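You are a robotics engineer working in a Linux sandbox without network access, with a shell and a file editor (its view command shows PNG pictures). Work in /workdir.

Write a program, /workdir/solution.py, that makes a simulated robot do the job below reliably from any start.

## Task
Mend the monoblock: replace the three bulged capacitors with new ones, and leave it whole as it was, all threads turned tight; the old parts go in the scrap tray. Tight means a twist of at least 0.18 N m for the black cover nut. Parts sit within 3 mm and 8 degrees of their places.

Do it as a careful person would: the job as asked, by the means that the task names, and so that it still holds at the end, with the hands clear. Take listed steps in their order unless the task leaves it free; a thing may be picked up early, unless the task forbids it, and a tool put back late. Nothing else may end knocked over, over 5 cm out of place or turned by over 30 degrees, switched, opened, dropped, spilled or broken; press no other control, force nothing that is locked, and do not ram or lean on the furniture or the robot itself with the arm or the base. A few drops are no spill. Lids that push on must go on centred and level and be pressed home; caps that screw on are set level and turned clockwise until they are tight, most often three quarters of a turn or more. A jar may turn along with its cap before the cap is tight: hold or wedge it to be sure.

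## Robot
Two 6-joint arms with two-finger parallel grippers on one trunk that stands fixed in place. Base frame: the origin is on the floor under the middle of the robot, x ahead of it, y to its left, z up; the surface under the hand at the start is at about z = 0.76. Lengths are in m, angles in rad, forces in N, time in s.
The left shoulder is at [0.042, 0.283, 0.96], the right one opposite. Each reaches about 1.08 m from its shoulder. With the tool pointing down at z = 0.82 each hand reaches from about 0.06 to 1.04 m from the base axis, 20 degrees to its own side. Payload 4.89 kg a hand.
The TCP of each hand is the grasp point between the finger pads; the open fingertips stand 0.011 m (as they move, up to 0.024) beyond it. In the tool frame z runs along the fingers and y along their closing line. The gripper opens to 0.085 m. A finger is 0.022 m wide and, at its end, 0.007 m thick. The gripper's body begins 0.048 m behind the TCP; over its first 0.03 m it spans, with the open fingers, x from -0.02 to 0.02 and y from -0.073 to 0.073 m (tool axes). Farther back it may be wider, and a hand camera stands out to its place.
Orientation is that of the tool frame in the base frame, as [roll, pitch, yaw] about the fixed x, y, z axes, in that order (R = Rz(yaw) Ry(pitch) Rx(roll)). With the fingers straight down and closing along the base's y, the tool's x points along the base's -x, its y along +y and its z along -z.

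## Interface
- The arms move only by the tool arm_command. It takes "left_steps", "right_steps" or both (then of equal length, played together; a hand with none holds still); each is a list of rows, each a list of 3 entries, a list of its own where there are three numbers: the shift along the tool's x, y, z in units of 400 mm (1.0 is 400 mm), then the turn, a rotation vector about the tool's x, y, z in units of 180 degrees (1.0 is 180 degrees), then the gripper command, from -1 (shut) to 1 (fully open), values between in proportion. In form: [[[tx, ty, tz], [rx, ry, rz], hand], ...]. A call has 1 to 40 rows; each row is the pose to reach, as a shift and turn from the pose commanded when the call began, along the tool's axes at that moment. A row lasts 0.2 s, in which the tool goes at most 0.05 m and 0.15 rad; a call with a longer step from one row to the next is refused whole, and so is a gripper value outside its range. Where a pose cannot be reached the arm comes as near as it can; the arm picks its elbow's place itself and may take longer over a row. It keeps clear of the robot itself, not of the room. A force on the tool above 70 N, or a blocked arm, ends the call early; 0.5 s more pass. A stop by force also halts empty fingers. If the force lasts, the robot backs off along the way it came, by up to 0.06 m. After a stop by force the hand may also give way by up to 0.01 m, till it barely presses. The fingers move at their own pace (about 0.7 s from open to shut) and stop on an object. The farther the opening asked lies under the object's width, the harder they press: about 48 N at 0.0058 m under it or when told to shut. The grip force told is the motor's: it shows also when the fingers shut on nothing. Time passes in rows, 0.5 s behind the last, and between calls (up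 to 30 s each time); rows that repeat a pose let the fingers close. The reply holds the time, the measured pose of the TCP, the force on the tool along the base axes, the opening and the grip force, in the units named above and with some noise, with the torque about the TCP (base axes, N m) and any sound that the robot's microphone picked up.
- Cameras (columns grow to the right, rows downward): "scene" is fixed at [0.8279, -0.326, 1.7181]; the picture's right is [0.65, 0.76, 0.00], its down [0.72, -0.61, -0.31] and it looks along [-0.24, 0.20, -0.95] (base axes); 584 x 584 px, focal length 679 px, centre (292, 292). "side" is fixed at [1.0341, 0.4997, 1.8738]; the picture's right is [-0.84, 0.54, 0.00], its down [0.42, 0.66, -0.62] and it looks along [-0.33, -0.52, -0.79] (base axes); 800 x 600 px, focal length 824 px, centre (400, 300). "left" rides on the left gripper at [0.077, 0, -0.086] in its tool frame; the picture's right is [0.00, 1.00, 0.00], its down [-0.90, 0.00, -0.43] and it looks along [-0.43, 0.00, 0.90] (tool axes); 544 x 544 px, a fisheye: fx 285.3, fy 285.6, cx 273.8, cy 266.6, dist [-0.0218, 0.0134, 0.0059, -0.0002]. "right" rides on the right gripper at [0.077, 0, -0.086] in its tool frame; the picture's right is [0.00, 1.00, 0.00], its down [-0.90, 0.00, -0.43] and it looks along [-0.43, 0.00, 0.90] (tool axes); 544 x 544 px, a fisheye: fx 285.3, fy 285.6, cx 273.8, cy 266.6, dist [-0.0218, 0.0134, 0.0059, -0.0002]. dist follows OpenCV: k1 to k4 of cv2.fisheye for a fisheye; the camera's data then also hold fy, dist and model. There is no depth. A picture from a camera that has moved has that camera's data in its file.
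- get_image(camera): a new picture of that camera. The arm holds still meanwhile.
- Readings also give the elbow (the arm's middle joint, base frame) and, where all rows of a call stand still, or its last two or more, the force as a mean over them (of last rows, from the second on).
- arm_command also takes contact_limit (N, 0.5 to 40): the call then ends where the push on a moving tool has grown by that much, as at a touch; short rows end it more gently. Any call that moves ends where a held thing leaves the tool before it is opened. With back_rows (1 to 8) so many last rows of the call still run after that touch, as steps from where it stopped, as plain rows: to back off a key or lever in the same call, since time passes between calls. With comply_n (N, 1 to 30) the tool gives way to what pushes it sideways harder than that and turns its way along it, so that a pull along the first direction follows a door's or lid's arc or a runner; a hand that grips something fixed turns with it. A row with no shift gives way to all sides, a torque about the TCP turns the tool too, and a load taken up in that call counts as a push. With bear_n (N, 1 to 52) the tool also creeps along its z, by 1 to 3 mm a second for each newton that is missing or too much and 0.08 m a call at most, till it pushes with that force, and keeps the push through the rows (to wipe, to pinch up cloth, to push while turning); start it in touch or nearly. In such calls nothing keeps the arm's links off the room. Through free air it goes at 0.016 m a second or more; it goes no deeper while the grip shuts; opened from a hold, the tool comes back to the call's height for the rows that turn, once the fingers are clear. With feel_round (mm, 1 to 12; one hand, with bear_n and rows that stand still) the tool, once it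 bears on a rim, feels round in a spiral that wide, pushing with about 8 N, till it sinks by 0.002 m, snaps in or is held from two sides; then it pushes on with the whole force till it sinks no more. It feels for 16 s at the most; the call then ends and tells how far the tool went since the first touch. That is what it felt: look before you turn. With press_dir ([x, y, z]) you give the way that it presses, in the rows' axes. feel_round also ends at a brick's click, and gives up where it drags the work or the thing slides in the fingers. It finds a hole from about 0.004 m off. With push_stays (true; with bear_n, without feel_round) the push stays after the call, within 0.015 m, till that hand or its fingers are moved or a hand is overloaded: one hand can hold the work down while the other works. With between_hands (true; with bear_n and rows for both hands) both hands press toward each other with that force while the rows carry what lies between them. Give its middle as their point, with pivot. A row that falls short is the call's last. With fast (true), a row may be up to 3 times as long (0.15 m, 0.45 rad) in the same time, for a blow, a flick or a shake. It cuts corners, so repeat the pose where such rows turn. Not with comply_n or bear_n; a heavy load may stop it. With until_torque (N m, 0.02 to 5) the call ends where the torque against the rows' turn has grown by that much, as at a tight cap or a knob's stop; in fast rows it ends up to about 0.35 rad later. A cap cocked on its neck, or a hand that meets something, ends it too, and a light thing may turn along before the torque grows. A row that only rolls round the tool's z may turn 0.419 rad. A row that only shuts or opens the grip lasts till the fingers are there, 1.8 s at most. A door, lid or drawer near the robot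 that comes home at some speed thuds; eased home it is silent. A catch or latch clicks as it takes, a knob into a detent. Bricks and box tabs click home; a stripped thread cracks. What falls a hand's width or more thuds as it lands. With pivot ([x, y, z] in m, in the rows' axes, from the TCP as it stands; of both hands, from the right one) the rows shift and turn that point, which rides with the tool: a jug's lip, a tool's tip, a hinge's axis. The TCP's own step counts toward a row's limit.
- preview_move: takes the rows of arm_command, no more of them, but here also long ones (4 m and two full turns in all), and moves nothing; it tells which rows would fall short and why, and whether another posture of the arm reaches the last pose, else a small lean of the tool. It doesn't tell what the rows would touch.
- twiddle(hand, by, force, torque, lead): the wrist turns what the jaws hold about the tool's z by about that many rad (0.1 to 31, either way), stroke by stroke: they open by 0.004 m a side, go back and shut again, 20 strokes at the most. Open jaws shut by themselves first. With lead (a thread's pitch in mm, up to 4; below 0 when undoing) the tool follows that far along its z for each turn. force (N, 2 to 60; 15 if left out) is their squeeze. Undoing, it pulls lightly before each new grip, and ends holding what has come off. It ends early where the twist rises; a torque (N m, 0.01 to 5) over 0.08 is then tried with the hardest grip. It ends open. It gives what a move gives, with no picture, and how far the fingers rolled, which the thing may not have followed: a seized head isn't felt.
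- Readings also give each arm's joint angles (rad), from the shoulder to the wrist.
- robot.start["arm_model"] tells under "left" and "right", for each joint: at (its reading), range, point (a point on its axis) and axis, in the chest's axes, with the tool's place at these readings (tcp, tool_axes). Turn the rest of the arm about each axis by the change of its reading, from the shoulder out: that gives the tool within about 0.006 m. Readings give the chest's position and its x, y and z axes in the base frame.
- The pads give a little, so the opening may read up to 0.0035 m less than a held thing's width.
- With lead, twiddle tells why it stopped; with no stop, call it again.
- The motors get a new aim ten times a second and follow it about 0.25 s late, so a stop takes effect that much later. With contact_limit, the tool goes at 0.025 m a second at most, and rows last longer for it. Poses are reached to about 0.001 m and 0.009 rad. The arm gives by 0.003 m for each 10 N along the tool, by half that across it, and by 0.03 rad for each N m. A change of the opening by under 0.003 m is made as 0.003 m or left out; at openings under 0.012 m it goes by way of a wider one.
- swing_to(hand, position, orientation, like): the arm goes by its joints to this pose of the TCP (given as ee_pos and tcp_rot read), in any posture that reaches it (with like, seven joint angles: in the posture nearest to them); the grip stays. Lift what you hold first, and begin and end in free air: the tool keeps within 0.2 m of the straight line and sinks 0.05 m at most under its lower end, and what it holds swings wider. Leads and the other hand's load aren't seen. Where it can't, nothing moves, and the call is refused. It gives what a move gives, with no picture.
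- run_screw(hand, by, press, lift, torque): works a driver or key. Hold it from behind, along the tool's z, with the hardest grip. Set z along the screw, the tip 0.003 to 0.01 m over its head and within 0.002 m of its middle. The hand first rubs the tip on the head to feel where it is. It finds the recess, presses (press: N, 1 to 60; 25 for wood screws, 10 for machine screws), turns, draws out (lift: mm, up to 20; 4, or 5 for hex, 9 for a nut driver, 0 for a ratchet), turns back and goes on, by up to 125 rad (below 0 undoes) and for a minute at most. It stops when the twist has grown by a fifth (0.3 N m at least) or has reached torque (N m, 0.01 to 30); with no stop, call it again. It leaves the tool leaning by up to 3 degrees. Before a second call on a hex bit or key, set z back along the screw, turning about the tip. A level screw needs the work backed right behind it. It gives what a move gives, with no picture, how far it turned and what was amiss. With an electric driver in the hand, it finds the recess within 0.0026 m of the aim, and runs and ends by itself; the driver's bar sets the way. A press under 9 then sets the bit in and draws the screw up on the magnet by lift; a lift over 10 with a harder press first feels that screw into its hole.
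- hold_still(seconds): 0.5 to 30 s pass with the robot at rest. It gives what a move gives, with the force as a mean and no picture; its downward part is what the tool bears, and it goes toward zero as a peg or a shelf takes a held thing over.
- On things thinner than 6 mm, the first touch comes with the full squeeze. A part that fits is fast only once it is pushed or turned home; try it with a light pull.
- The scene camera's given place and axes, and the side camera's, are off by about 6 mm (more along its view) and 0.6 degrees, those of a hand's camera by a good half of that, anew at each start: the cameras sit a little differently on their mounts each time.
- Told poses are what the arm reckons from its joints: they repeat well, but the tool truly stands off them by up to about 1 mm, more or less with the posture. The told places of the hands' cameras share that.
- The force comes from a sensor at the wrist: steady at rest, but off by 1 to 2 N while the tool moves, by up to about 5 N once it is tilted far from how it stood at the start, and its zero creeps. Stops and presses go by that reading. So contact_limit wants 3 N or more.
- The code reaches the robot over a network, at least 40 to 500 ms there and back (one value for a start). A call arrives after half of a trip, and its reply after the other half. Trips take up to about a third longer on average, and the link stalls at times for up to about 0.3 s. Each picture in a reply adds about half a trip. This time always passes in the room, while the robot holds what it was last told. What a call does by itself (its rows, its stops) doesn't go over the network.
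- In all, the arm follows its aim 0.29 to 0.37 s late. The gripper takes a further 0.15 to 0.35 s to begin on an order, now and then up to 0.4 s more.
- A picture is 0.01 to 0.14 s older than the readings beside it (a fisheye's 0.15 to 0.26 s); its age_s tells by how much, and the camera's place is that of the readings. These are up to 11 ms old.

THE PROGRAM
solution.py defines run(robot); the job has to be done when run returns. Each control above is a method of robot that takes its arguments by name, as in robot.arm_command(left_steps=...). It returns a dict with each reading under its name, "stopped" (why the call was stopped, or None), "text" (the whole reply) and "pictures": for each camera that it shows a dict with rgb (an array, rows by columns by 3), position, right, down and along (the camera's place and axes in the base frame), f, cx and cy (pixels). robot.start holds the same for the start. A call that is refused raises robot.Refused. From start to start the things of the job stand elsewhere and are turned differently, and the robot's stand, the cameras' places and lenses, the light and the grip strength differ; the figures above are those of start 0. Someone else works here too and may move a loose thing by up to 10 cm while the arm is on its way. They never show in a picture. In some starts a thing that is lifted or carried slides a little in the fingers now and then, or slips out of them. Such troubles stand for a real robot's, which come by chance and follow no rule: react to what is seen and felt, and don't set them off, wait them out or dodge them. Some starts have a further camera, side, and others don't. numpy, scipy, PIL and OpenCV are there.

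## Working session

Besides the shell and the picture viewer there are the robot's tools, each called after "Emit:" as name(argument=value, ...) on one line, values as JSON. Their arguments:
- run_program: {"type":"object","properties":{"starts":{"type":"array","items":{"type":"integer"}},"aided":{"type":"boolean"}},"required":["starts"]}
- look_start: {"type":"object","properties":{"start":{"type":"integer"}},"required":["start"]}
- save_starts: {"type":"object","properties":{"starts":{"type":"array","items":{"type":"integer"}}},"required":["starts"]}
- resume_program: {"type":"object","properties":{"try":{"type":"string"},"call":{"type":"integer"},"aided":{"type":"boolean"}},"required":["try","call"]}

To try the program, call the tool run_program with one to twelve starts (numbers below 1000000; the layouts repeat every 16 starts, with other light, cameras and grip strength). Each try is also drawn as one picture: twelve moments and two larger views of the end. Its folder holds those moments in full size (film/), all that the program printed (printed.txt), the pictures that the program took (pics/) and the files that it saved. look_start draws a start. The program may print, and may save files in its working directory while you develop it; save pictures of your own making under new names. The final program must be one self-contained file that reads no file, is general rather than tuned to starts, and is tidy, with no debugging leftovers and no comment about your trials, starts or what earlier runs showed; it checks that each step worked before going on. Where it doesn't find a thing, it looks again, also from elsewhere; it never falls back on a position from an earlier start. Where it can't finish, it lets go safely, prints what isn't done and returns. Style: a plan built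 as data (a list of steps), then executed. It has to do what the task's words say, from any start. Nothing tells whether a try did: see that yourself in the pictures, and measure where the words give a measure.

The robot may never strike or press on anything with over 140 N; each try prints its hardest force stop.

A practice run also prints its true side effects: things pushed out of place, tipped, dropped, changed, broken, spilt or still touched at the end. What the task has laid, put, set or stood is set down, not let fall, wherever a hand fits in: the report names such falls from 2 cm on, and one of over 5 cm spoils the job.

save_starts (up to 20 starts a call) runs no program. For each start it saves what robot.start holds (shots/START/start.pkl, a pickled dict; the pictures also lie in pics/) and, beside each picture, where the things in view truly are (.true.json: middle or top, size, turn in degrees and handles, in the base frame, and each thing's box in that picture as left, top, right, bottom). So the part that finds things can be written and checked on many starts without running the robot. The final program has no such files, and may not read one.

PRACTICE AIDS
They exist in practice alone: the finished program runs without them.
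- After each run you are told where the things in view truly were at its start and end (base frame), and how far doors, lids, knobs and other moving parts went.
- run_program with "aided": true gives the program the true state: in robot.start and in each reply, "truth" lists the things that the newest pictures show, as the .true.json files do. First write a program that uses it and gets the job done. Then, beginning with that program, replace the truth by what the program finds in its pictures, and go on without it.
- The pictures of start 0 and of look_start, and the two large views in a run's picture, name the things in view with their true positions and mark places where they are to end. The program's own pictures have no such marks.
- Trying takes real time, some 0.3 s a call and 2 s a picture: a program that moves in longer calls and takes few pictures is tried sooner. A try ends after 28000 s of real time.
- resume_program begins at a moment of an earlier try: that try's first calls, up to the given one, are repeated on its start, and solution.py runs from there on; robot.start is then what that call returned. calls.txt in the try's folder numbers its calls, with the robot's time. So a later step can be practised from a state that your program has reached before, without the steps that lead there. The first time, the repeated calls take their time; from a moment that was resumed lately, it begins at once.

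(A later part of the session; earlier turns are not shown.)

Emit:
run_program(starts=[0,11], aided=true)

```text
start 0: the program ran to its end; ended at 1158 s after 724 calls; force stops 0; side effects: none; picture: runs/014_start0/film.png
truly, at the start (base frame, m): finned cover middle [0.738, -0.01, 0.835], turned -90.0 degrees; new capacitor middle [0.645, -0.253, 0.784], turned 47.0 degrees; new capacitor middle [0.845, -0.19, 0.778], turned -49.0 degrees; new capacitor middle [0.646, -0.162, 0.784], turned 46.0 degrees; black cover nut middle [0.738, 0.073, 0.855], turned -90.0 degrees; black cover nut middle [0.738, -0.093, 0.855], turned -90.0 degrees; scrap tray top [0.723, -0.342, 0.776], turned -90.0 degrees; scrap tray middle [0.723, -0.342, 0.784], turned -90.0 degrees; monoblock chassis middle [0.738, -0.007, 0.813], turned -90.0 degrees; teal job board middle [0.708, -0.03, 0.772], turned -90.0 degrees; cross screwdriver middle [0.94, 0.19, 0.775], turned -6.0 degrees; flat screwdriver middle [0.95, 0.135, 0.775], turned 5.0 degrees; sponge middle [0.9, -0.32, 0.776]; steel parts dish middle [0.92, 0.37, 0.781], turned -90.0 degrees; pliers middle [0.94, 0.042, 0.768], turned -10.0 degrees; insulating tape middle [0.89, -0.05, 0.769], turned -90.0 degrees
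truly, at the end (base frame, m): finned cover middle [0.738, -0.01, 0.835], turned -90.0 degrees; new capacitor middle [0.645, -0.253, 0.785], turned 47.0 degrees; new capacitor middle [0.845, -0.19, 0.778], turned -49.0 degrees; new capacitor middle [0.646, -0.161, 0.785], turned 46.0 degrees; black cover nut middle [0.738, 0.073, 0.855], turned 132.0 degrees; black cover nut middle [0.879, -0.11, 0.767], turned 34.0 degrees; scrap tray top [0.723, -0.342, 0.776], turned -90.0 degrees; monoblock chassis middle [0.738, -0.007, 0.813], turned -90.0 degrees; teal job board middle [0.708, -0.03, 0.772], turned -90.0 degrees; pliers middle [0.94, 0.042, 0.768], turned -10.0 degrees; insulating tape middle [0.89, -0.05, 0.769], turned -90.0 degrees; flat screwdriver middle [0.95, 0.135, 0.775], turned 5.0 degrees; cross screwdriver middle [0.94, 0.19, 0.775], turned -6.0 degrees; block battery middle [0.87, -0.152, 0.768], turned -80.0 degrees; insulating tape middle [0.97, -0.06, 0.769], turned -90.0 degrees; block battery middle [0.929, -0.172, 0.768], turned -110.0 degrees
put the cover back: the chassis is not to be seen
put the cover back: the chassis is not to be seen
put the cover back: the chassis is not to be seen
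screw a cover nut tight: a cover nut does not take its thread
screw a cover nut tight: a cover nut does not take its thread
screw a cover nut tight: a cover nut is not tight on the cover
screw a cover nut tight: a cover nut is not tight on the cover
screw a cover nut tight: a cover nut is not tight on the cover
LEFT 3 t 1157.5

start 11: the program ran to its end; ended at 978 s after 569 calls; force stops 0; side effects: none; picture: runs/014_start11/film.png
truly, at the start (base frame, m): finned cover middle [0.888, -0.11, 0.835], turned -90.0 degrees; new capacitor middle [0.986, -0.2, 0.778], turned -106.0 degrees; new capacitor middle [0.779, -0.14, 0.784], turned -10.0 degrees; new capacitor middle [0.787, -0.297, 0.784], turned 14.0 degrees; black cover nut middle [0.888, -0.027, 0.855], turned -90.0 degrees; black cover nut middle [0.888, -0.193, 0.855], turned -90.0 degrees; scrap tray top [0.873, -0.442, 0.776], turned -90.0 degrees; scrap tray middle [0.873, -0.442, 0.784], turned -90.0 degrees; teal job board middle [0.858, -0.13, 0.772], turned -90.0 degrees
truly, at the end (base frame, m): finned cover middle [0.893, -0.145, 0.835], turned -84.0 degrees; new capacitor middle [0.986, -0.2, 0.778], turned -106.0 degrees; new capacitor middle [0.78, -0.141, 0.785], turned -10.0 degrees; new capacitor middle [0.788, -0.297, 0.785], turned 14.0 degrees; black cover nut middle [0.884, -0.063, 0.855], turned -17.0 degrees; black cover nut middle [0.81, -0.24, 0.779], turned 35.0 degrees; scrap tray top [0.873, -0.443, 0.776], turned -90.0 degrees; monoblock chassis middle [0.892, -0.142, 0.813], turned -84.0 degrees; teal job board middle [0.858, -0.132, 0.772], turned -90.0 degrees; insulating tape middle [1.04, -0.15, 0.769], turned -90.0 degrees; pliers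 middle [1.09, -0.058, 0.768], turned -10.0 degrees; block battery middle [1.02, -0.252, 0.768], turned -80.0 degrees; flat screwdriver middle [1.1, 0.035, 0.775], turned 5.0 degrees; cross screwdriver middle [1.09, 0.09, 0.775], turned -6.0 degrees; insulating tape middle [1.12, -0.16, 0.769], turned -90.0 degrees; block battery middle [1.079, -0.272, 0.768], turned -110.0 degrees
screw a cover nut tight: a cover nut is not tight on the cover
screw a cover nut tight: a cover nut is not tight on the cover
screw a cover nut tight: a cover nut is not tight on the cover
screw a cover nut tight: a cover nut is not tight on the cover
screw a cover nut tight: a cover nut is not tight on the cover
LEFT 3 t 978.0
```

```bash
cd /workdir/dev; wc -l *.py; cat mk.sh 2>/dev/null || cat ../mk.sh; cat a_core.py b_hand.py
```

```text
  177 a_core.py
  180 b_hand.py
  208 c_see.py
  178 d_space.py
  101 dbg.py
  282 e_things.py
  171 f_skills.py
  309 g_job.py
   42 h_run.py
   62 lib0.py
   21 x1.py
   49 x2.py
   15 x3.py
 1795 total
#!/bin/bash
# mk.sh [final | extra python line]
cd /workdir/dev; P="a_core.py b_hand.py c_see.py d_space.py e_things.py f_skills.py g_job.py h_run.py"
if [ "$1" = final ]; then cat $P > ../solution.py; else cat $P dbg.py > ../solution.py; echo "$1" >> ../solution.py; fi
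python3 -m py_compile ../solution.py
import cv2
import numpy as np
from scipy import ndimage
from scipy.optimize import least_squares
from scipy.spatial.distance import cdist
from scipy.spatial.transform import Rotation

UP = np.array([0.0, 0.0, 1.0])
QUARTER = np.pi / 2
BOARD_HEIGHT = 0.012
HOVER = 0.04
GOOD_MATCH = 0.3


class Trouble(Exception):
    """A step did not work out."""


# ---------------------------------------------------------------- geometry

def vec(*parts):
    return np.hstack(parts).astype(float)


def unit(v):
    return v / (np.linalg.norm(v, axis=-1, keepdims=True) + 1e-12)


def wrap(angle, period=2 * np.pi):
    return (angle + period / 2) % period - period / 2


def heading(angle):
    return np.stack([np.cos(angle), np.sin(angle), np.zeros_like(angle)], -1)


def bearing(v):
    return np.arctan2(v[..., 1], v[..., 0])


def spin(rotvec):
    return Rotation.from_rotvec(rotvec).as_matrix()


def pose(place=(0, 0, 0), axes=np.eye(3)):
    t = np.eye(4)
    t[:3, :3], t[:3, 3] = axes, place
    return t


def flat_pose(x, y, z, yaw=0.0):
    return pose((x, y, z), spin(UP * yaw))


def yaw_of(t):
    return float(bearing(t[:3, 0]))


def shifted(t, by):
    return pose(t[:3, 3] + by, t[:3, :3])


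def backed(t, by):
    """A tool pose drawn back along the fingers; t may be a stack of poses."""
    return t @ pose((0, 0, -by))


def swivelled(t, centre, angle):
    """A pose turned about the upright line through a centre."""
    return pose(centre, spin(UP * angle)) @ pose(-np.asarray(centre)) @ t


def apart(a, b):
    return float(np.linalg.norm(a[:2, 3] - b[:2, 3]))


def carry(t, points):
    """Points of a frame in the frame around it; t may be a stack of poses."""
    points = np.asarray(points, float)
    if t.ndim == 2:
        return points @ t[:3, :3].T + t[:3, 3]
    return points @ np.swapaxes(t[..., :3, :3], -1, -2) + t[..., None, :3, 3]


def inverse(t):
    return pose(-t[:3, :3].T @ t[:3, 3], t[:3, :3].T)


def turn_between(a, b):
    return Rotation.from_matrix(b[:3, :3] @ a[:3, :3].T).as_rotvec()


def fingers_down(yaw=0.0, tilt=0.0, cant=0.0):
    """Tool axes. At yaw 0 the camera is on the robot's side; a tilt above 0 leans the wrist away from the
    camera's side, about the closing line; cant leans the closing line itself."""
    return spin(UP * yaw) @ np.diag([-1.0, 1.0, -1.0]) @ spin([cant, 0, 0]) @ spin([0, tilt, 0])


def grid(*axes):
    return np.stack(np.meshgrid(*axes, indexing="ij"), -1).reshape(-1, len(axes)).astype(float)


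def straight(a, b, step=0.045, turn_step=0.14):
    """Poses along the straight way from a to b, without a."""
    shift, turn = b[:3, 3] - a[:3, 3], turn_between(a, b)
    n = int(max(1, np.ceil(np.linalg.norm(shift) / step - 1e-6), np.ceil(np.linalg.norm(turn) / turn_step - 1e-6)))
    return [pose(a[:3, 3] + shift * k / n, spin(turn * k / n) @ a[:3, :3]) for k in range(1, n + 1)]


class Chain:
    """Closed-form kinematics of one arm, with the lengths taken from the robot's own model."""

    def __init__(self, start, side):
        model = start["arm_model"][side]
        point, axis = np.array(model["point"]), np.array(model["axis"])
        across = axis[1]
        self.sign = float(np.sign(axis[0, 2]))
        self.base = point[0] + start["chest position"]
        self.upper = np.linalg.norm(np.cross(point[3] - point[1], across))
        self.fore = np.linalg.norm(np.cross(point[4] - point[3], across))
        self.aside = (point[6] - point[0]) @ across
        self.wrist = abs((point[6] - point[5]) @ axis[5])
        self.hand = (model["tcp"] - point[5]) @ np.array(model["tool_axes"])[2]
        self.limits = np.delete(np.array(model["range"]), 2, 0)

    def joints(self, t):
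        """Joint angles for tool poses (..., 4, 4), and the reach to spare in m (below 0: not reached)."""
        t = np.asarray(t)
        x, z = t[..., :3, 0], t[..., :3, 2]
        centre = t[..., :3, 3] - self.hand * z - self.base
        far = np.maximum(np.hypot(centre[..., 0], centre[..., 1]), 0.2)
        azimuth = bearing(centre) - np.arcsin(self.aside / far)
        out, across = heading(azimuth), heading(azimuth + QUARTER)
        bend = np.arcsin(np.clip(-self.sign * (z * across).sum(-1), -1, 1))
        pitch = np.arctan2(-(z * out).sum(-1), -z[..., 2])
        r = np.sqrt(far ** 2 - self.aside ** 2) - self.wrist * np.cos(pitch)
        h = centre[..., 2] + self.wrist * np.sin(pitch)
        span = np.hypot(r, h)
        elbow = np.arccos(np.clip((span ** 2 - self.upper ** 2 - self.fore ** 2) / (2 * self.upper * self.fore), -1, 1))
        lift = np.arctan2(r, h) - np.arctan2(self.fore * np.sin(elbow), self.upper + self.fore * np.cos(elbow))
        x0 = UP * np.sin(pitch)[..., None] - out * np.cos(pitch)[..., None]
        roll = np.arctan2((x * np.cross(z, x0)).sum(-1), (x * x0).sum(-1))
        q = np.stack([self.sign * azimuth, lift, elbow, lift + elbow - pitch, bend + QUARTER, self.sign * roll], -1)
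        inside = ((q > self.limits[:, 0] + 0.03) & (q < self.limits[:, 1] - 0.03)).all(-1) & (np.abs(bend) < 1.25)
        spare = self.upper + self.fore - span
        return q, np.where(inside, spare, np.minimum(spare, -0.01))

    def links(self, q):
        """The tool's axes, and the places of the elbow, two wrist joints and wrist centre, for joint angles."""
        turn, lift, elbow, wrist, bend, roll = np.moveaxis(q, -1, 0)[..., None]
        out, across = heading(self.sign * turn[..., 0]), heading(self.sign * turn[..., 0] + QUARTER)
        pitch = lift + elbow - wrist
        middle = self.base + self.upper * (out * np.sin(lift) + UP * np.cos(lift))
        first = middle + self.fore * (out * np.sin(lift + elbow) + UP * np.cos(lift + elbow))
        second = first + self.aside * across
        x0 = UP * np.sin(pitch) - out * np.cos(pitch)
        z = self.sign * across * np.cos(bend) - (UP * np.cos(pitch) + out * np.sin(pitch)) * np.sin(bend)
        x = x0 * np.cos(roll) + np.cross(z, x0) * np.sin(self.sign * roll)
        return np.stack([x, np.cross(z, x), z], -1), np.stack([middle, first, second, second - self.wrist * x0], -2)

    def within_reach(self, t, spare=0.005):
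        """The pose, drawn toward the shoulder as far as it takes."""
        for _ in range(3):
            lack = spare - self.joints(t)[1]
            if lack > 0:
                t = shifted(t, unit((self.base - t[:3, 3] + self.hand * t[:3, 2]) * [1, 1, 0]) * lack)
        return t

    def swing(self, a, b, step=0.045):
        """Poses from a to b, without a: the TCP goes straight, the wrist joints turn evenly."""
        qa, qb = self.joints(a)[0], self.joints(b)[0]
        fine = self.links(qa + (qb - qa) * np.linspace(0, 1, 17)[:, None])[0]
        turn = Rotation.from_matrix(fine[1:] @ fine[:-1].transpose(0, 2, 1)).magnitude().max() * 16
        n = int(np.ceil(max(np.linalg.norm(b[:3, 3] - a[:3, 3]) / step, turn / 0.135)))
        share = np.arange(1, n)[:, None] / max(n, 1)
        places = a[:3, 3] + (b[:3, 3] - a[:3, 3]) * share
        return [pose(p, r) for p, r in zip(places, self.links(qa + (qb - qa) * share)[0])] + [b]


# ---------------------------------------------------------------- cameras

class View:
    """One picture with the camera that took it."""

    def __init__(self, picture, mount=np.eye(4)):
        self.rgb = np.asarray(picture["rgb"], np.float32)
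        axes = np.stack([picture["right"], picture["down"], picture["along"]], 1)
        self.told = pose(picture["position"], Rotation.from_matrix(axes).as_matrix())
        self.frame = self.told @ mount
        self.focal = vec(picture["f"], picture.get("fy", picture["f"]))
        self.centre = vec(picture["cx"], picture["cy"])
        self.fisheye = picture.get("model") == "fisheye"
        self.dist = vec(picture.get("dist", []), np.zeros(5))[:5]
        rows, columns = np.indices(self.rgb.shape[:2])
        lens = np.hypot(columns - self.centre[0], rows - self.centre[1]) < 1.05 * self.focal[0]
        self.usable = (lens | (not self.fisheye)).astype(np.uint8)
        self.layers = {}

    @property
    def eye(self):
        return self.frame[:3, 3]

    def pixels(self, points):
        p = (np.asarray(points) - self.eye) @ self.frame[:3, :3]
        k = self.dist
        if self.fisheye:
            r = np.hypot(p[..., 0], p[..., 1]) + 1e-12
            angle = np.arctan2(r, p[..., 2])
            a2 = np.minimum(angle * angle, 2.0)
            flat = p[..., :2] * (angle * (1 + a2 * (k[0] + a2 * (k[1] + a2 * (k[2] + a2 * k[3])))) / r)[..., None]
        else:
            flat = p[..., :2] / np.maximum(p[..., 2:], 1e-6)
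            r2 = np.minimum((flat * flat).sum(-1), 1.0)
            flat = flat * (1 + r2 * (k[0] + r2 * (k[1] + r2 * k[4])))[..., None]
        return self.centre + self.focal * flat

    def hide(self, tool, balls):
        """Marks the pixels that these balls of a tool cover as not usable."""
        centres = carry(tool, balls[:, :3])
        depth = (centres - self.eye) @ self.frame[:3, 2]
        sizes = self.focal[0] * (1.25 * balls[:, 3] + 0.001) / np.linalg.norm(centres - self.eye, axis=1)
        for (u, v), size in zip(self.pixels(centres[depth > 0.02]), sizes[depth > 0.02]):
            cv2.circle(self.usable, (int(u), int(v)), int(size + 1), 0, -1)

    def sample(self, image, points, outside=0):
        """Values of an image of this view at points in the room."""
        uv = self.pixels(points).astype(np.float32)
        flat = uv.reshape(-1, 2)
        rows = np.concatenate([flat, np.zeros((512 - len(flat) % 512, 2), np.float32)]).reshape(-1, 512, 2)
        values = cv2.remap(image, rows, None, cv2.INTER_LINEAR, borderValue=(outside,) * 4)
        return values.reshape(-1, *image.shape[2:])[:len(flat)].reshape(uv.shape[:-1] + image.shape[2:])


# ---------------------------------------------------------------- arms

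class Link:
    """The line to the robot; keeps the newest readings."""

    def __init__(self, robot):
        self.robot, self.last = robot, robot.start

    def call(self, name, **arguments):
        try:
            reply = getattr(self.robot, name)(**arguments)
        except self.robot.Refused as refusal:
            raise Trouble(f"the robot refused {name}: {refusal}") from refusal
        if "t" in reply:
            self.last = reply
        return reply


class Hand:
    """One arm with its gripper and camera."""

    def __init__(self, link, side):
        self.link, self.side = link, side
        self.chain = Chain(link.robot.start, side)
        self.aim = self.now
        self.opening = min(self.width, 0.085)
        self.mount = np.eye(4)
        self.camera = inverse(self.now) @ View(link.robot.start["pictures"][side]).told
        self.held, self.hold, self.held_width = None, np.eye(4), 0.0

    def reading(self, name):
        return np.array(self.link.last[f"{self.side}_{name}"], float)

    @property
    def now(self):
        return pose(self.reading("ee_pos"), Rotation.from_euler("xyz", self.reading("tcp_rot")).as_matrix())

    @property
    def width(self):
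        return float(self.reading("grip_width"))

    @property
    def push(self):
        """The upward force on the tool."""
        return float(self.reading("force")[2])

    @property
    def twist(self):
        return float(self.reading("ft_torque")[2])

    def facing(self, point):
        """The yaw at which the camera is between the shoulder and a point."""
        return float(bearing(point - self.chain.base))

    def load_balls(self):
        if not self.held:
            return np.zeros((0, 4))
        balls = self.held.balls()
        return np.c_[carry(self.hold, balls[:, :3]), balls[:, 3]]

    def balls(self):
        """Balls in the tool frame that wrap the gripper and what it holds."""
        return np.vstack([tool_balls(max(self.width, self.opening)), self.load_balls()])

    def heard(self, sound):
        return any(sound in line for line in self.link.last["text"].splitlines() if "heard" in line)

    def play(self, poses, **options):
        """Runs through the poses. Returns why it stopped early, or None."""
        grip = float(np.clip(self.opening / 0.085 * 2 - 1, -1, 1))
        for first in range(0, len(poses), 40):
            part, back = poses[first:first + 40], inverse(self.aim)
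            steps = [back @ t for t in part]
            rows = [[(s[:3, 3] / 0.4).tolist(), (Rotation.from_matrix(s[:3, :3]).as_rotvec() / np.pi).tolist(), grip]
                    for s in steps]
            reply = self.link.call("arm_command", **{f"{self.side}_steps": rows}, **options)
            stopped = reply["stopped"] or ("out of reach" if "out of reach" in reply["text"] else None)
            self.aim = part[-1]
            if stopped or "bear_n" in options:
                same_axes = np.allclose(steps[-1][:3, :3], np.eye(3), atol=1e-6) and "measured one" not in reply["text"]
                self.aim = pose(self.now[:3, 3], (self.aim if same_axes else self.now)[:3, :3])
            if self.held and self.width < self.held_width - 0.004 and self.opening < self.held_width:
                lost, self.held = self.held, None
                lost.drop(self.now @ self.hold)
                raise Trouble(f"the {lost.name} slipped out of the fingers")
            if stopped:
                return stopped
        return None

    def slide(self, target, step=0.04, rest=0, **options):
        return self.play(straight(self.aim, target, step) + [target] * rest, **options)

    def shift(self, by, step=0.04, rest=0, **options):
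        return self.slide(shifted(self.aim, by), step, rest, **options)

    def feel(self, by, step=0.002, limit=4.0):
        """Shifts slowly till it touches something; tells whether it did."""
        return self.shift(by, step, contact_limit=limit) is not None

    def feel_round(self, force, radius):
        """Feels round for the way down, and pushes."""
        self.play([self.aim] * 3, bear_n=force, feel_round=radius, press_dir=(-self.aim[2, :3]).tolist())

    def settle(self, target, point=(0, 0, 0), within=0.0003):
        """In free air: brings a point of the tool to where it is at the target pose."""
        for _ in range(3):
            if np.linalg.norm(turn_between(self.now, self.aim)) > 0.014:
                self.aim = self.now
            elif np.linalg.norm(miss := carry(target, point) - carry(self.now, point)) < within:
                return
            else:
                self.aim = shifted(target, -miss)
            self.slide(target, rest=1)

    def grip(self, opening):
        self.opening = opening
        self.play([self.aim])
        return self.width

    def look(self):
        view = View(self.link.call("get_image", camera=self.side)["pictures"][self.side], self.mount)
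        view.tool = view.told @ inverse(self.camera)
        view.hide(view.tool, tool_balls(self.width))
        return view
```

```bash
cd /workdir/dev; cat c_see.py d_space.py
```

```text
# ---------------------------------------------------------------- seeing

SHADES = {
    "red": lambda r, g, b: 2 * (r - g - np.abs(g - b)) / (r + 20),
    "green": lambda r, g, b: 2.5 * (g - np.maximum(r, b)) / (g + 20),
    "blue": lambda r, g, b: 2 * (b - np.maximum(r, g)) / (b + 20),
    "yellow": lambda r, g, b: 1.5 * (g - b - 3 * np.abs(0.86 * r - g)) / (g + 20),
    "teal": lambda r, g, b: 2.5 * (np.minimum(g, b) - r - np.abs(g - b)) / (g + 20),
    "pink": lambda r, g, b: (np.minimum(r - g, 0.7 * b) - 2 * np.maximum(g - b, 0)) / 50,
    "brown": lambda r, g, b: 3 * (r - g - 0.3 * np.abs(g - b)) / (r + 20),
    "wood": lambda r, g, b: 1 - (np.abs(g - 0.7 * r) + np.maximum(b - 0.72 * g, 0)) / (0.22 * r + 2),
    "grey": lambda r, g, b: 1 - 2.4 * np.ptp([r, g, b], axis=0) / (np.max([r, g, b], axis=0) + 20),
    "black": lambda r, g, b: 1.25 - (np.ptp([r, g, b], axis=0) + 0.2 * g) / 40,
    "white": lambda r, g, b: np.min([r, g, b], axis=0) / 130 - 0.2,
}


def shade(view, name):
    """An image that is about 1 where a pixel has the named colour, and 0 or less where it has not."""
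    if name not in view.layers:
        view.layers[name] = SHADES[name](*cv2.split(view.rgb)).astype(np.float32)
    return view.layers[name]


class Prism:
    """A part of a thing's looks: a circle (one size) or rectangle (two half sizes) drawn out along z."""

    def __init__(self, colour, size, low, high=None, x=0.0, y=0.0, hole=False, count=40):
        self.colour, self.centre, self.sign = colour, vec(x, y, 0), -1 if hole else 1
        self.low, self.high = low, low if high is None else high
        self.radius = size if np.isscalar(size) else None
        if self.radius:
            self.normals = heading(np.arange(count) * 2 * np.pi / count)
            self.points = self.normals * size + self.centre
        else:
            half, points, normals = vec(size, 0), [], []
            for out in heading(np.arange(4) * QUARTER):
                along = np.cross(UP, out) * half
                n = max(4, round(count * np.abs(along).sum() / (2 * half.sum())))
                points += [out * half + along * share for share in np.linspace(-1, 1, n + 2)[1:-1]]
                normals += [out] * n
            self.points, self.normals = np.array(points) + self.centre, np.array(normals)

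    def contour(self, eye):
        """Points on the outline as it shows from the eye, and the way out of the colour at each."""
        facing = ((eye - self.points) * self.normals).sum(1) > 0
        points, ways = [], []
        for z, up in ((self.high, 1), (self.low, -1)):
            on = facing ^ (up * (eye[2] - z) > 0)
            rim, out = self.points[on] + UP * z, self.normals[on]
            way = unit(np.cross(rim - eye, np.cross(UP, out)))
            points.append(rim)
            ways.append(way * np.sign((way * (out + UP * up)).sum(1))[:, None])
        aside = (eye - self.centre) * [1, 1, 0]
        if self.radius and np.linalg.norm(aside) > 2 * self.radius:
            n = int(len(self.points) * (self.high - self.low) / (2 * np.pi * self.radius) * np.hypot(*unit(eye)[:2]))
            for side in (-1, 1):
                out = heading(bearing(aside) + side * np.arccos(self.radius / np.linalg.norm(aside)))
                points.append(self.centre + out * self.radius + UP * np.linspace(self.low, self.high, n + 2)[1:-1, None])
                ways.append(np.tile(out, (n, 1)))
        return np.vstack(points), self.sign * np.vstack(ways)


def edges(view, part, frame, width):
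    """Seeks a part's outline within width of where it should be. Rows: point, way, miss, pixel size, strength."""
    eye = carry(inverse(frame), view.eye)
    points, ways = part.contour(eye)
    pixel = np.linalg.norm(points - eye, axis=1) / view.focal[0]
    step, index = np.maximum(width, 3 * pixel) / 10, np.arange(-16, 17)
    lines = carry(frame, (points[:, None] + (step[:, None] * index)[..., None] * ways[:, None]).reshape(-1, 3))
    lines = lines.reshape(-1, len(index), 3)
    profile = view.sample(shade(view, part.colour), lines)
    usable = view.sample(view.usable, lines) > 0
    drop = -8 * ndimage.gaussian_filter1d(profile, 2.2, order=1)[:, 6:-6]
    inside = np.clip(2.5 * ndimage.gaussian_filter1d(profile, 1.5)[:, 1:-11], 0, 1)
    clear = ndimage.minimum_filter1d(usable, 9)[:, 6:-6]
    strength = np.clip(drop, 0, None) * inside * clear
    best = np.argmax(np.sqrt(strength) * (1 - 0.005 * index[6:-6] ** 2), 1)
    found = np.clip(2.5 * np.take_along_axis(strength, best[:, None], 1)[:, 0], 0, 1)
    slope = np.linalg.norm(ndimage.gaussian_filter1d(view.sample(view.rgb, lines), 2.2, 1, order=1), axis=2)[:, 6:-6]
    for _ in range(5):
        middle = np.clip(best, 1, 19)
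        around = np.take_along_axis(slope, middle[:, None] + [-1, 0, 1], 1)
        best = middle + np.argmax(around, 1) - 1
    bend = np.minimum(around @ [1, -2, 1], -1e-6)
    miss = (middle - 10 + np.clip(around @ [0.5, 0, -0.5] / bend, -1, 1)) * step
    return np.c_[points, ways, miss, pixel, found][clear[:, 10]]


def fit(views, parts, frame, slack, width=0.006, axes=None):
    """Moves a frame till the outlines of its parts lie on the pictures' edges. slack tells how far it may be off
    along and about the axes (its own if none are given). Returns it, and the share of the outlines that match."""
    stiff, moved = 1 / np.maximum(np.asarray(slack, float), 1e-6) ** 2, np.zeros(6)
    inner = np.eye(3) if axes is None else axes.T @ frame[:3, :3]
    for width in width * np.array([1, 0.8, 0.5, 0.3, 0.15, 0, 0]):
        rows = np.vstack([edges(view, part, frame, width) for view in views for part in parts] + [np.zeros((0, 9))])
        if len(rows) < 12:
            return frame, 0.0
        point, way, miss, pixel, found = rows[:, :3] @ inner.T, rows[:, 3:6] @ inner.T, *rows[:, 6:].T
        lever, move = np.c_[way, np.cross(point, way)], np.zeros(6)
        for scale in (2, 1, 0.7):
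            off = (miss - lever @ move) / (scale * np.maximum(pixel, width / 4))
            weight = found ** 2 / (1 + off ** 2) ** 2 / (2 * pixel) ** 2
            move = np.linalg.solve((lever.T * weight) @ lever + np.diag(stiff), lever.T @ (weight * miss) - stiff * moved)
        frame, moved = frame @ pose(move[:3] @ inner, spin(move[3:] @ inner)), moved + move
    return frame, float(np.mean(found * np.exp(-((miss - lever @ move) / (1.2 * pixel)) ** 2)))


class Chart:
    """A square grid over a part of the bench."""

    def __init__(self, centre, half, cell):
        self.cell, self.corner = cell, np.asarray(centre[:2]) - half
        self.shape = tuple(np.ceil(2 * np.broadcast_to(half, 2) / cell).astype(int))

    def place(self, cells, z):
        cells = np.asarray(cells)
        return np.concatenate([self.corner + cells * self.cell, np.full(cells.shape[:-1] + (1,), z)], -1)

    def plane(self, z):
        return self.place(np.moveaxis(np.indices(self.shape), 0, -1), z)

    def read(self, image, points):
        cells = np.moveaxis((points[..., :2] - self.corner) / self.cell, -1, 0)
        return ndimage.map_coordinates(image, cells, order=1, mode="nearest")

    def votes(self, views, colours, z):
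        """For each cell at that height: how many views show one of the colours there, and how many show the cell."""
        plane = self.plane(z)
        usable = np.array([view.sample(view.usable, plane) for view in views], float)
        shown = [view.sample(np.max([shade(view, c) for c in colours], 0), plane) for view in views]
        return (np.clip(2.5 * np.array(shown) - 0.5, 0, 1) * usable).sum(0), usable.sum(0)


def candidates(views, part, level, centre, reach, count=3):
    """Frames on a level, within reach of a centre, at which the pictures have a patch like that part."""
    half = np.abs(part.points - part.centre).max(0)
    cell, rim = np.clip(half[:2].min() / 7, 0.0015, 0.007), min(0.6 * half[:2].min(), 0.015)
    chart, size = Chart(centre, np.add(reach, half.max()), cell), int((np.hypot(*half[:2]) + rim) / cell) + 1
    shown, seen = chart.votes(views, [part.colour], level + (part.low + 2 * part.high) / 3)
    evidence = shown / (seen + 0.5)
    offsets = (np.moveaxis(np.indices((2 * size + 1,) * 2), 0, -1) - size) * cell
    yaws = [0.0] if part.radius else np.arange(-QUARTER, QUARTER, 1.5 * cell / half.max())
    scores = []
    for yaw in yaws:
        away = outline_distance(block(flat_pose(0, 0, 0, yaw), *half[:2], 0, rounding=part.radius or 0), offsets)
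        inside, around = away < 0, (away > cell) & (away < cell + rim)
        scores.append(cv2.filter2D(evidence, -1, inside / inside.sum() - 0.8 * around / around.sum(), borderType=cv2.BORDER_CONSTANT))
    score, turn = np.max(scores, 0), np.argmax(scores, 0)
    peaks = np.argwhere((score == ndimage.maximum_filter(score, int(2.4 * half[:2].min() / cell))) & (score > 0.08))
    peaks = sorted(map(tuple, peaks), key=lambda peak: -score[peak])[:count]
    return [flat_pose(*chart.place(peak, level), yaws[turn[peak]]) for peak in peaks]


def landmarks(view, z):
    """Distinct spots of a picture laid flat on the bench: places, rays in the camera's axes, looks."""
    chart = Chart(view.eye + view.frame[:3, 2] * 0.08, 0.26, 0.0008)
    plane = chart.plane(z)
    flat = view.sample(view.rgb.mean(2).astype(np.uint8), plane)
    mask = cv2.erode(view.sample(view.usable, plane), np.ones((9, 9), np.uint8))
    spots, looks = cv2.SIFT_create(1500, contrastThreshold=0.012).detectAndCompute(flat, mask)
    if len(spots) < 10:
        return None
    places = chart.place([spot.pt[::-1] for spot in spots], z)
    return places, unit((places - view.eye) @ view.frame[:3, :3]), looks, np.array([(s.angle, s.size) for s in spots])


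def calibrate(views, z):
    """How a hand's camera truly sits on its mount, from spots seen in several pictures, and the bench's height."""
    found = [(view, marks) for view in views if (marks := landmarks(view, z))]
    pairs = []
    for k, (one, a) in enumerate(found):
        for other, b in found[:k]:
            near = cv2.BFMatcher().knnMatch(a[2], b[2], k=2)
            i, j = np.array([(m.queryIdx, m.trainIdx) for m, n in near if m.distance < 0.8 * n.distance], int).reshape(-1, 2).T
            good = ((np.linalg.norm(a[0][i] - b[0][j], axis=1) < 0.05) & (a[3][i, 1] < 12)
                    & (np.abs(wrap(a[3][i, 0] - b[3][j, 0], 360)) < 20))
            pairs.append((one.told, other.told, a[1][i[good]], b[1][j[good]]))
    if sum(len(pair[2]) for pair in pairs) < 80:
        raise Trouble("the hand's camera shows too little to be calibrated")

    def rays(x):
        mount = pose(x[:3], spin(x[3:]))
        for one, other, a, b in pairs:
            one, other = one @ mount, other @ mount
            yield one[:3, 3], other[:3, 3] - one[:3, 3], a @ one[:3, :3].T, b @ other[:3, :3].T

    def misses(x):
        parts = [x[:3] * 100, x[3:] * 50]
        for _, base, a, b in rays(x):
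            na, nb = np.cross(base, a), np.cross(base, b)
            parts.append(285 * (na * b).sum(1) / np.sqrt((na ** 2).sum(1) + (nb ** 2).sum(1)))
        return np.concatenate(parts)

    x = least_squares(misses, np.zeros(6), loss="soft_l1", f_scale=0.5, x_scale=1e-3).x
    x = least_squares(misses, x, loss="cauchy", f_scale=0.3, x_scale=1e-3).x
    heights = []
    for eye, base, a, b in rays(x):
        normal = np.cross(a, b)
        good = (np.linalg.norm(normal, axis=1) > 0.25) & (np.abs(unit(normal) @ base) < 0.0006)
        depth = (np.cross(base, b) * normal).sum(1) / ((normal ** 2).sum(1) + 1e-12)
        heights.append((eye[2] + a[:, 2] * depth)[good])
    levels = z + np.arange(-0.02, 0.02, 0.0001)
    above = np.concatenate(heights) - levels[:, None]
    support = sum(np.exp(-((above - step) / 0.0015) ** 2).sum(1) for step in (0, BOARD_HEIGHT))
    return pose(x[:3], spin(x[3:])), levels[np.argmax(support)]


# ---------------------------------------------------------------- room to move

def block(frame, half_x, half_y, top, x=0.0, y=0.0, rounding=0.0):
    """An upright solid on the bench, given in a frame: place, heading, half sizes, corner radius, top."""
    place = carry(frame, (x, y, top))
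    return vec(place[:2], yaw_of(frame), half_x, half_y, rounding, place[2])


def outline_distance(solid, points):
    x, y, yaw, half_x, half_y, rounding, _ = solid
    dx, dy = points[..., 0] - x, points[..., 1] - y
    u = np.abs(dx * np.cos(yaw) + dy * np.sin(yaw)) - half_x + rounding
    v = np.abs(dy * np.cos(yaw) - dx * np.sin(yaw)) - half_y + rounding
    return corner_distance(u, v) - rounding


def corner_distance(u, v):
    return np.hypot(np.maximum(u, 0), np.maximum(v, 0)) + np.minimum(np.maximum(u, v), 0)


class Room:
    """What stands on the bench: the known things, and outlines of the clutter behind them at a few heights."""

    FAR = 0.03

    def __init__(self, bench, things):
        self.bench, self.things = bench, things
        self.chart, self.clutter, self.bare = None, [], []

    def solids(self, skip=()):
        return [solid for thing in self.things if thing.frame is not None and thing not in skip for solid in thing.solids()]

    def floor(self, point, skip=()):
        """The height of the highest broad surface under a point."""
        return max([self.bench] + [s[6] for s in self.solids(skip) if min(s[3:5]) > 0.014 and outline_distance(s, point) < 0])

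    def in_sight(self, view, point, skip=()):
        line = np.linspace(point + UP * 0.008, view.eye, 30)[1:]
        hidden = any(((outline_distance(s, line) < 0) & (line[:, 2] < s[6])).any() for s in self.solids(skip) if min(s[3:5]) > 0.03)
        return bool(view.sample(view.usable, point[None])[0]) and not hidden

    def map(self, views, board, caps):
        """Whatever is neither wood nor board is clutter, up to where some view sees past it."""
        self.chart = chart = Chart(board.frame[:3, 3] + [0.06, 0, 0], (0.28, 0.62), 0.002)
        cells = chart.plane(0)
        off_board = outline_distance(board.solids()[0], cells)
        behind = (off_board > 0.002) & (cells[..., 0] > board.frame[0, 3] - 0.1)
        off_caps = np.min([outline_distance(cap.solids()[0], cells) for cap in caps] + [np.ones(chart.shape)], 0)

        def distance(mask):
            return (ndimage.distance_transform_edt(~mask) - ndimage.distance_transform_edt(mask) - 0.5 + mask) * chart.cell

        def covered(colours, height):
            shown, seen = chart.votes(views, colours, self.bench + height)
            return shown < np.minimum(1.2, 0.45 * seen + 0.01)

        self.clutter = [(self.bench + top, distance(ndimage.binary_opening(
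            covered(["wood", "teal"], section) & behind & (off_caps > spare), np.ones((2, 2)))))
            for section, top, spare in ((0.009, 0.018, 0.002), (0.027, 0.033, 0.014), (0.045, 0.05, 0.02))]
        self.bare = [(self.bench + height, distance(ndimage.binary_opening(covered([colour], height) | outside, np.ones((3, 3)))))
                     for colour, height, outside in (("teal", BOARD_HEIGHT, off_board > 0), ("wood", 0, off_board < 0))]

    def gaps(self, points, radii, skip=()):
        """How far each ball is from the nearest thing, up to FAR."""
        flat, radii = points.reshape(-1, 3), np.broadcast_to(radii, points.shape[:-1]).reshape(-1)
        low = flat[:, 2] - radii
        gap = np.minimum(low - self.bench, self.FAR)
        for solid in self.solids(skip):
            k = np.flatnonzero(low < solid[6] + self.FAR)
            k = k[np.abs(flat[k, :2] - solid[:2]).max(1) < np.hypot(*solid[3:5]) + radii[k] + self.FAR]
            gap[k] = np.minimum(gap[k], corner_distance(outline_distance(solid, flat[k]), flat[k, 2] - solid[6]) - radii[k])
        for top, distance in self.clutter:
            k = np.flatnonzero(low < top + self.FAR)
            gap[k] = np.minimum(gap[k], corner_distance(self.chart.read(distance, flat[k]), flat[k, 2] - top) - radii[k])
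        return gap.reshape(points.shape[:-1])

    def clearance(self, tools, balls, skip=()):
        """The least gap of a set of balls at each tool pose."""
        return self.gaps(carry(np.asarray(tools), balls[:, :3]), balls[:, 3], skip).min(-1)

    def arm_clearance(self, chain, tools):
        joints = chain.links(chain.joints(tools)[0])[1]
        return self.gaps(joints, 0.07).min(-1)

    def leeway(self, hand, tools, opening, skip=(), lift=0.03):
        """The least gap of the gripper at each pose and on the way in; -1 where the arm cannot work there."""
        tools = np.asarray(tools).reshape(-1, 4, 4)
        way = np.stack([backed(tools, by) for by in (0, 0.012, 0.026, HOVER)] + [pose(UP * lift) @ tools])
        good = hand.chain.joints(way)[1].min(0) > 0.002
        good[good] = self.arm_clearance(hand.chain, tools[good]) > 0.004
        balls = np.vstack([finger_balls(opening), body_balls(opening) + [0, 0, 0, 0.003]])
        gap = np.full(len(tools), -1.0)
        gap[good] = self.clearance(way[:3, good], balls, skip).min(0)
        return gap

    def free_spots(self, thing, turns, margin):
        """Frames on bare ground at which a thing of that outline has a margin to everything else."""
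        outline = np.unique(np.vstack([thing.balls()[:, :3] * [share, share, 0] for share in (1, 0.66, 0.33, 0)]).round(4), axis=0)
        spots = []
        for level, bare in self.bare:
            places = self.chart.place(np.argwhere(bare[::5, ::5] > np.abs(outline).max(0)[:2].min() + 0.006) * 5, level)
            for turn in turns:
                frames = np.tile(flat_pose(0, 0, 0, turn), (len(places), 1, 1))
                frames[:, :3, 3] = places
                frames = frames[self.chart.read(bare, carry(frames, outline)).min(1, initial=1) > 0.006]
                for solid in self.solids([thing]):
                    if solid[6] > level + 0.003:
                        frames = frames[outline_distance(solid, carry(frames, outline)).min(1, initial=1) > margin]
                spots.append(frames)
        return np.concatenate(spots)


def tip_depth(opening):
    """How far the fingertips stand beyond the TCP."""
    return np.sqrt(0.0575 ** 2 - (opening / 2 - 0.0057) ** 2) - 0.0335


def finger_balls(opening):
    half, tip = opening / 2, tip_depth(opening)
    one = np.vstack([grid(np.linspace(-0.01, 0.01, 5), [half + 0.001, half + 0.006], [tip - 0.001], [0.001]),
                     grid([-0.0075, 0, 0.0075], [half + 0.0035], tip - np.arange(0.006, 0.037, 0.0075), [0.0035]),
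                     grid([-0.004, 0.004], [half + 0.007], tip - vec(0.015, 0.024, 0.033), [0.005])])
    return np.vstack([one, one * [1, -1, 1, 1]])


def body_balls(opening):
    half, tip = opening / 2, tip_depth(opening)
    knuckle, heel = vec(half + 0.005, tip - 0.043), vec(half + 0.022, tip - 0.05)
    outer = vec(min(0.056 + 0.33 * half, 0.062), -0.064 - 0.58 * half)
    links = [(0.007, (knuckle + heel) / 2)] + [(0.007, p) for p in np.linspace(heel, outer, 5)]
    links += [(0.012, p) for p in np.linspace(knuckle, (0.0127, -0.083), 4)]
    one = np.array([(side * x, y, z, 0.0075) for x, (y, z) in links for side in (-1, 1)])
    rim = heading(np.arange(12) * np.pi / 6) * 0.03 - UP * 0.113
    camera = carry(pose((0.0825, 0, -0.101), spin([0, -0.445, 0])), grid(*[[-0.007, 0.007]] * 3))
    return np.vstack([one, one * [1, -1, 1, 1],
                      grid([0], [-0.022, 0, 0.022], [-0.07, -0.09], [0.02]),
                      np.c_[rim, np.full(12, 0.009)], grid([0], [0], [-0.14, -0.17, -0.2], [0.041]),
                      grid([-0.049, -0.035], [-0.011, 0.011], [-0.092, -0.104, -0.116], [0.0075]),
                      np.c_[camera, np.full(8, 0.008)], [(0.048, 0, -0.12, 0.008), (0.063, 0, -0.113, 0.008)]])


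def tool_balls(opening):
    return np.vstack([finger_balls(opening), body_balls(opening)])


def route(room, hand, goal, margin=0.014):
    """The lowest clear way to a pose: up, across, down."""
    chain, start, balls = hand.chain, hand.aim, hand.balls()
    first, last = room.clearance([start, goal], balls)
    needs = np.minimum(margin, [first - 0.001, min(first, last) + 0.006, last - 0.001])
    for level in min(start[2, 3], goal[2, 3]) + np.arange(0, 0.24, 0.012):
        a, b = (shifted(t, UP * max(0, level - t[2, 3])) for t in (start, goal))
        path, need = [start], []
        for leg, least in zip((straight(start, a, 0.03), chain.swing(a, b), straight(b, goal, 0.03)), needs):
            for t in leg:
                t = goal if np.allclose(t, goal) else chain.within_reach(t, 0.003)
                path += straight(path[-1], t, 0.048, 0.147) if not np.allclose(t, path[-1], atol=1e-5) else []
            path += path[-1:] if len(path) > len(need) + 1 else []
            need += [least] * (len(path) - len(need) - 1)
        fine = [(t, least) for a, b, least in zip(path, path[1:], need) for t in straight(a, b, 0.008, 0.05)]
        tools, need = np.array([t for t, _ in fine] + [goal]), np.array([least for _, least in fine] + [-1])
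        if ((chain.joints(tools)[1] > 0).all() and (room.arm_clearance(chain, tools) > 0).all()
                and (room.clearance(tools, balls) >= need).all()):
            return path[1:] or [goal]
    raise Trouble("there is no clear way for the arm")


def arm_balls(hand, tool, opening):
    """Balls in the base frame around a gripper and its wrist."""
    balls = tool_balls(opening)[::2] + [0, 0, 0, 0.003]
    joints = hand.chain.links(hand.chain.joints(tool)[0])[1]
    return np.vstack([np.c_[carry(tool, balls[:, :3]), balls[:, 3]], np.c_[joints, np.full(4, 0.06)]])


def ball_gap(a, b):
    return (cdist(a[:, :3], b[:, :3]) - a[:, 3:] - b[:, 3]).min()
```

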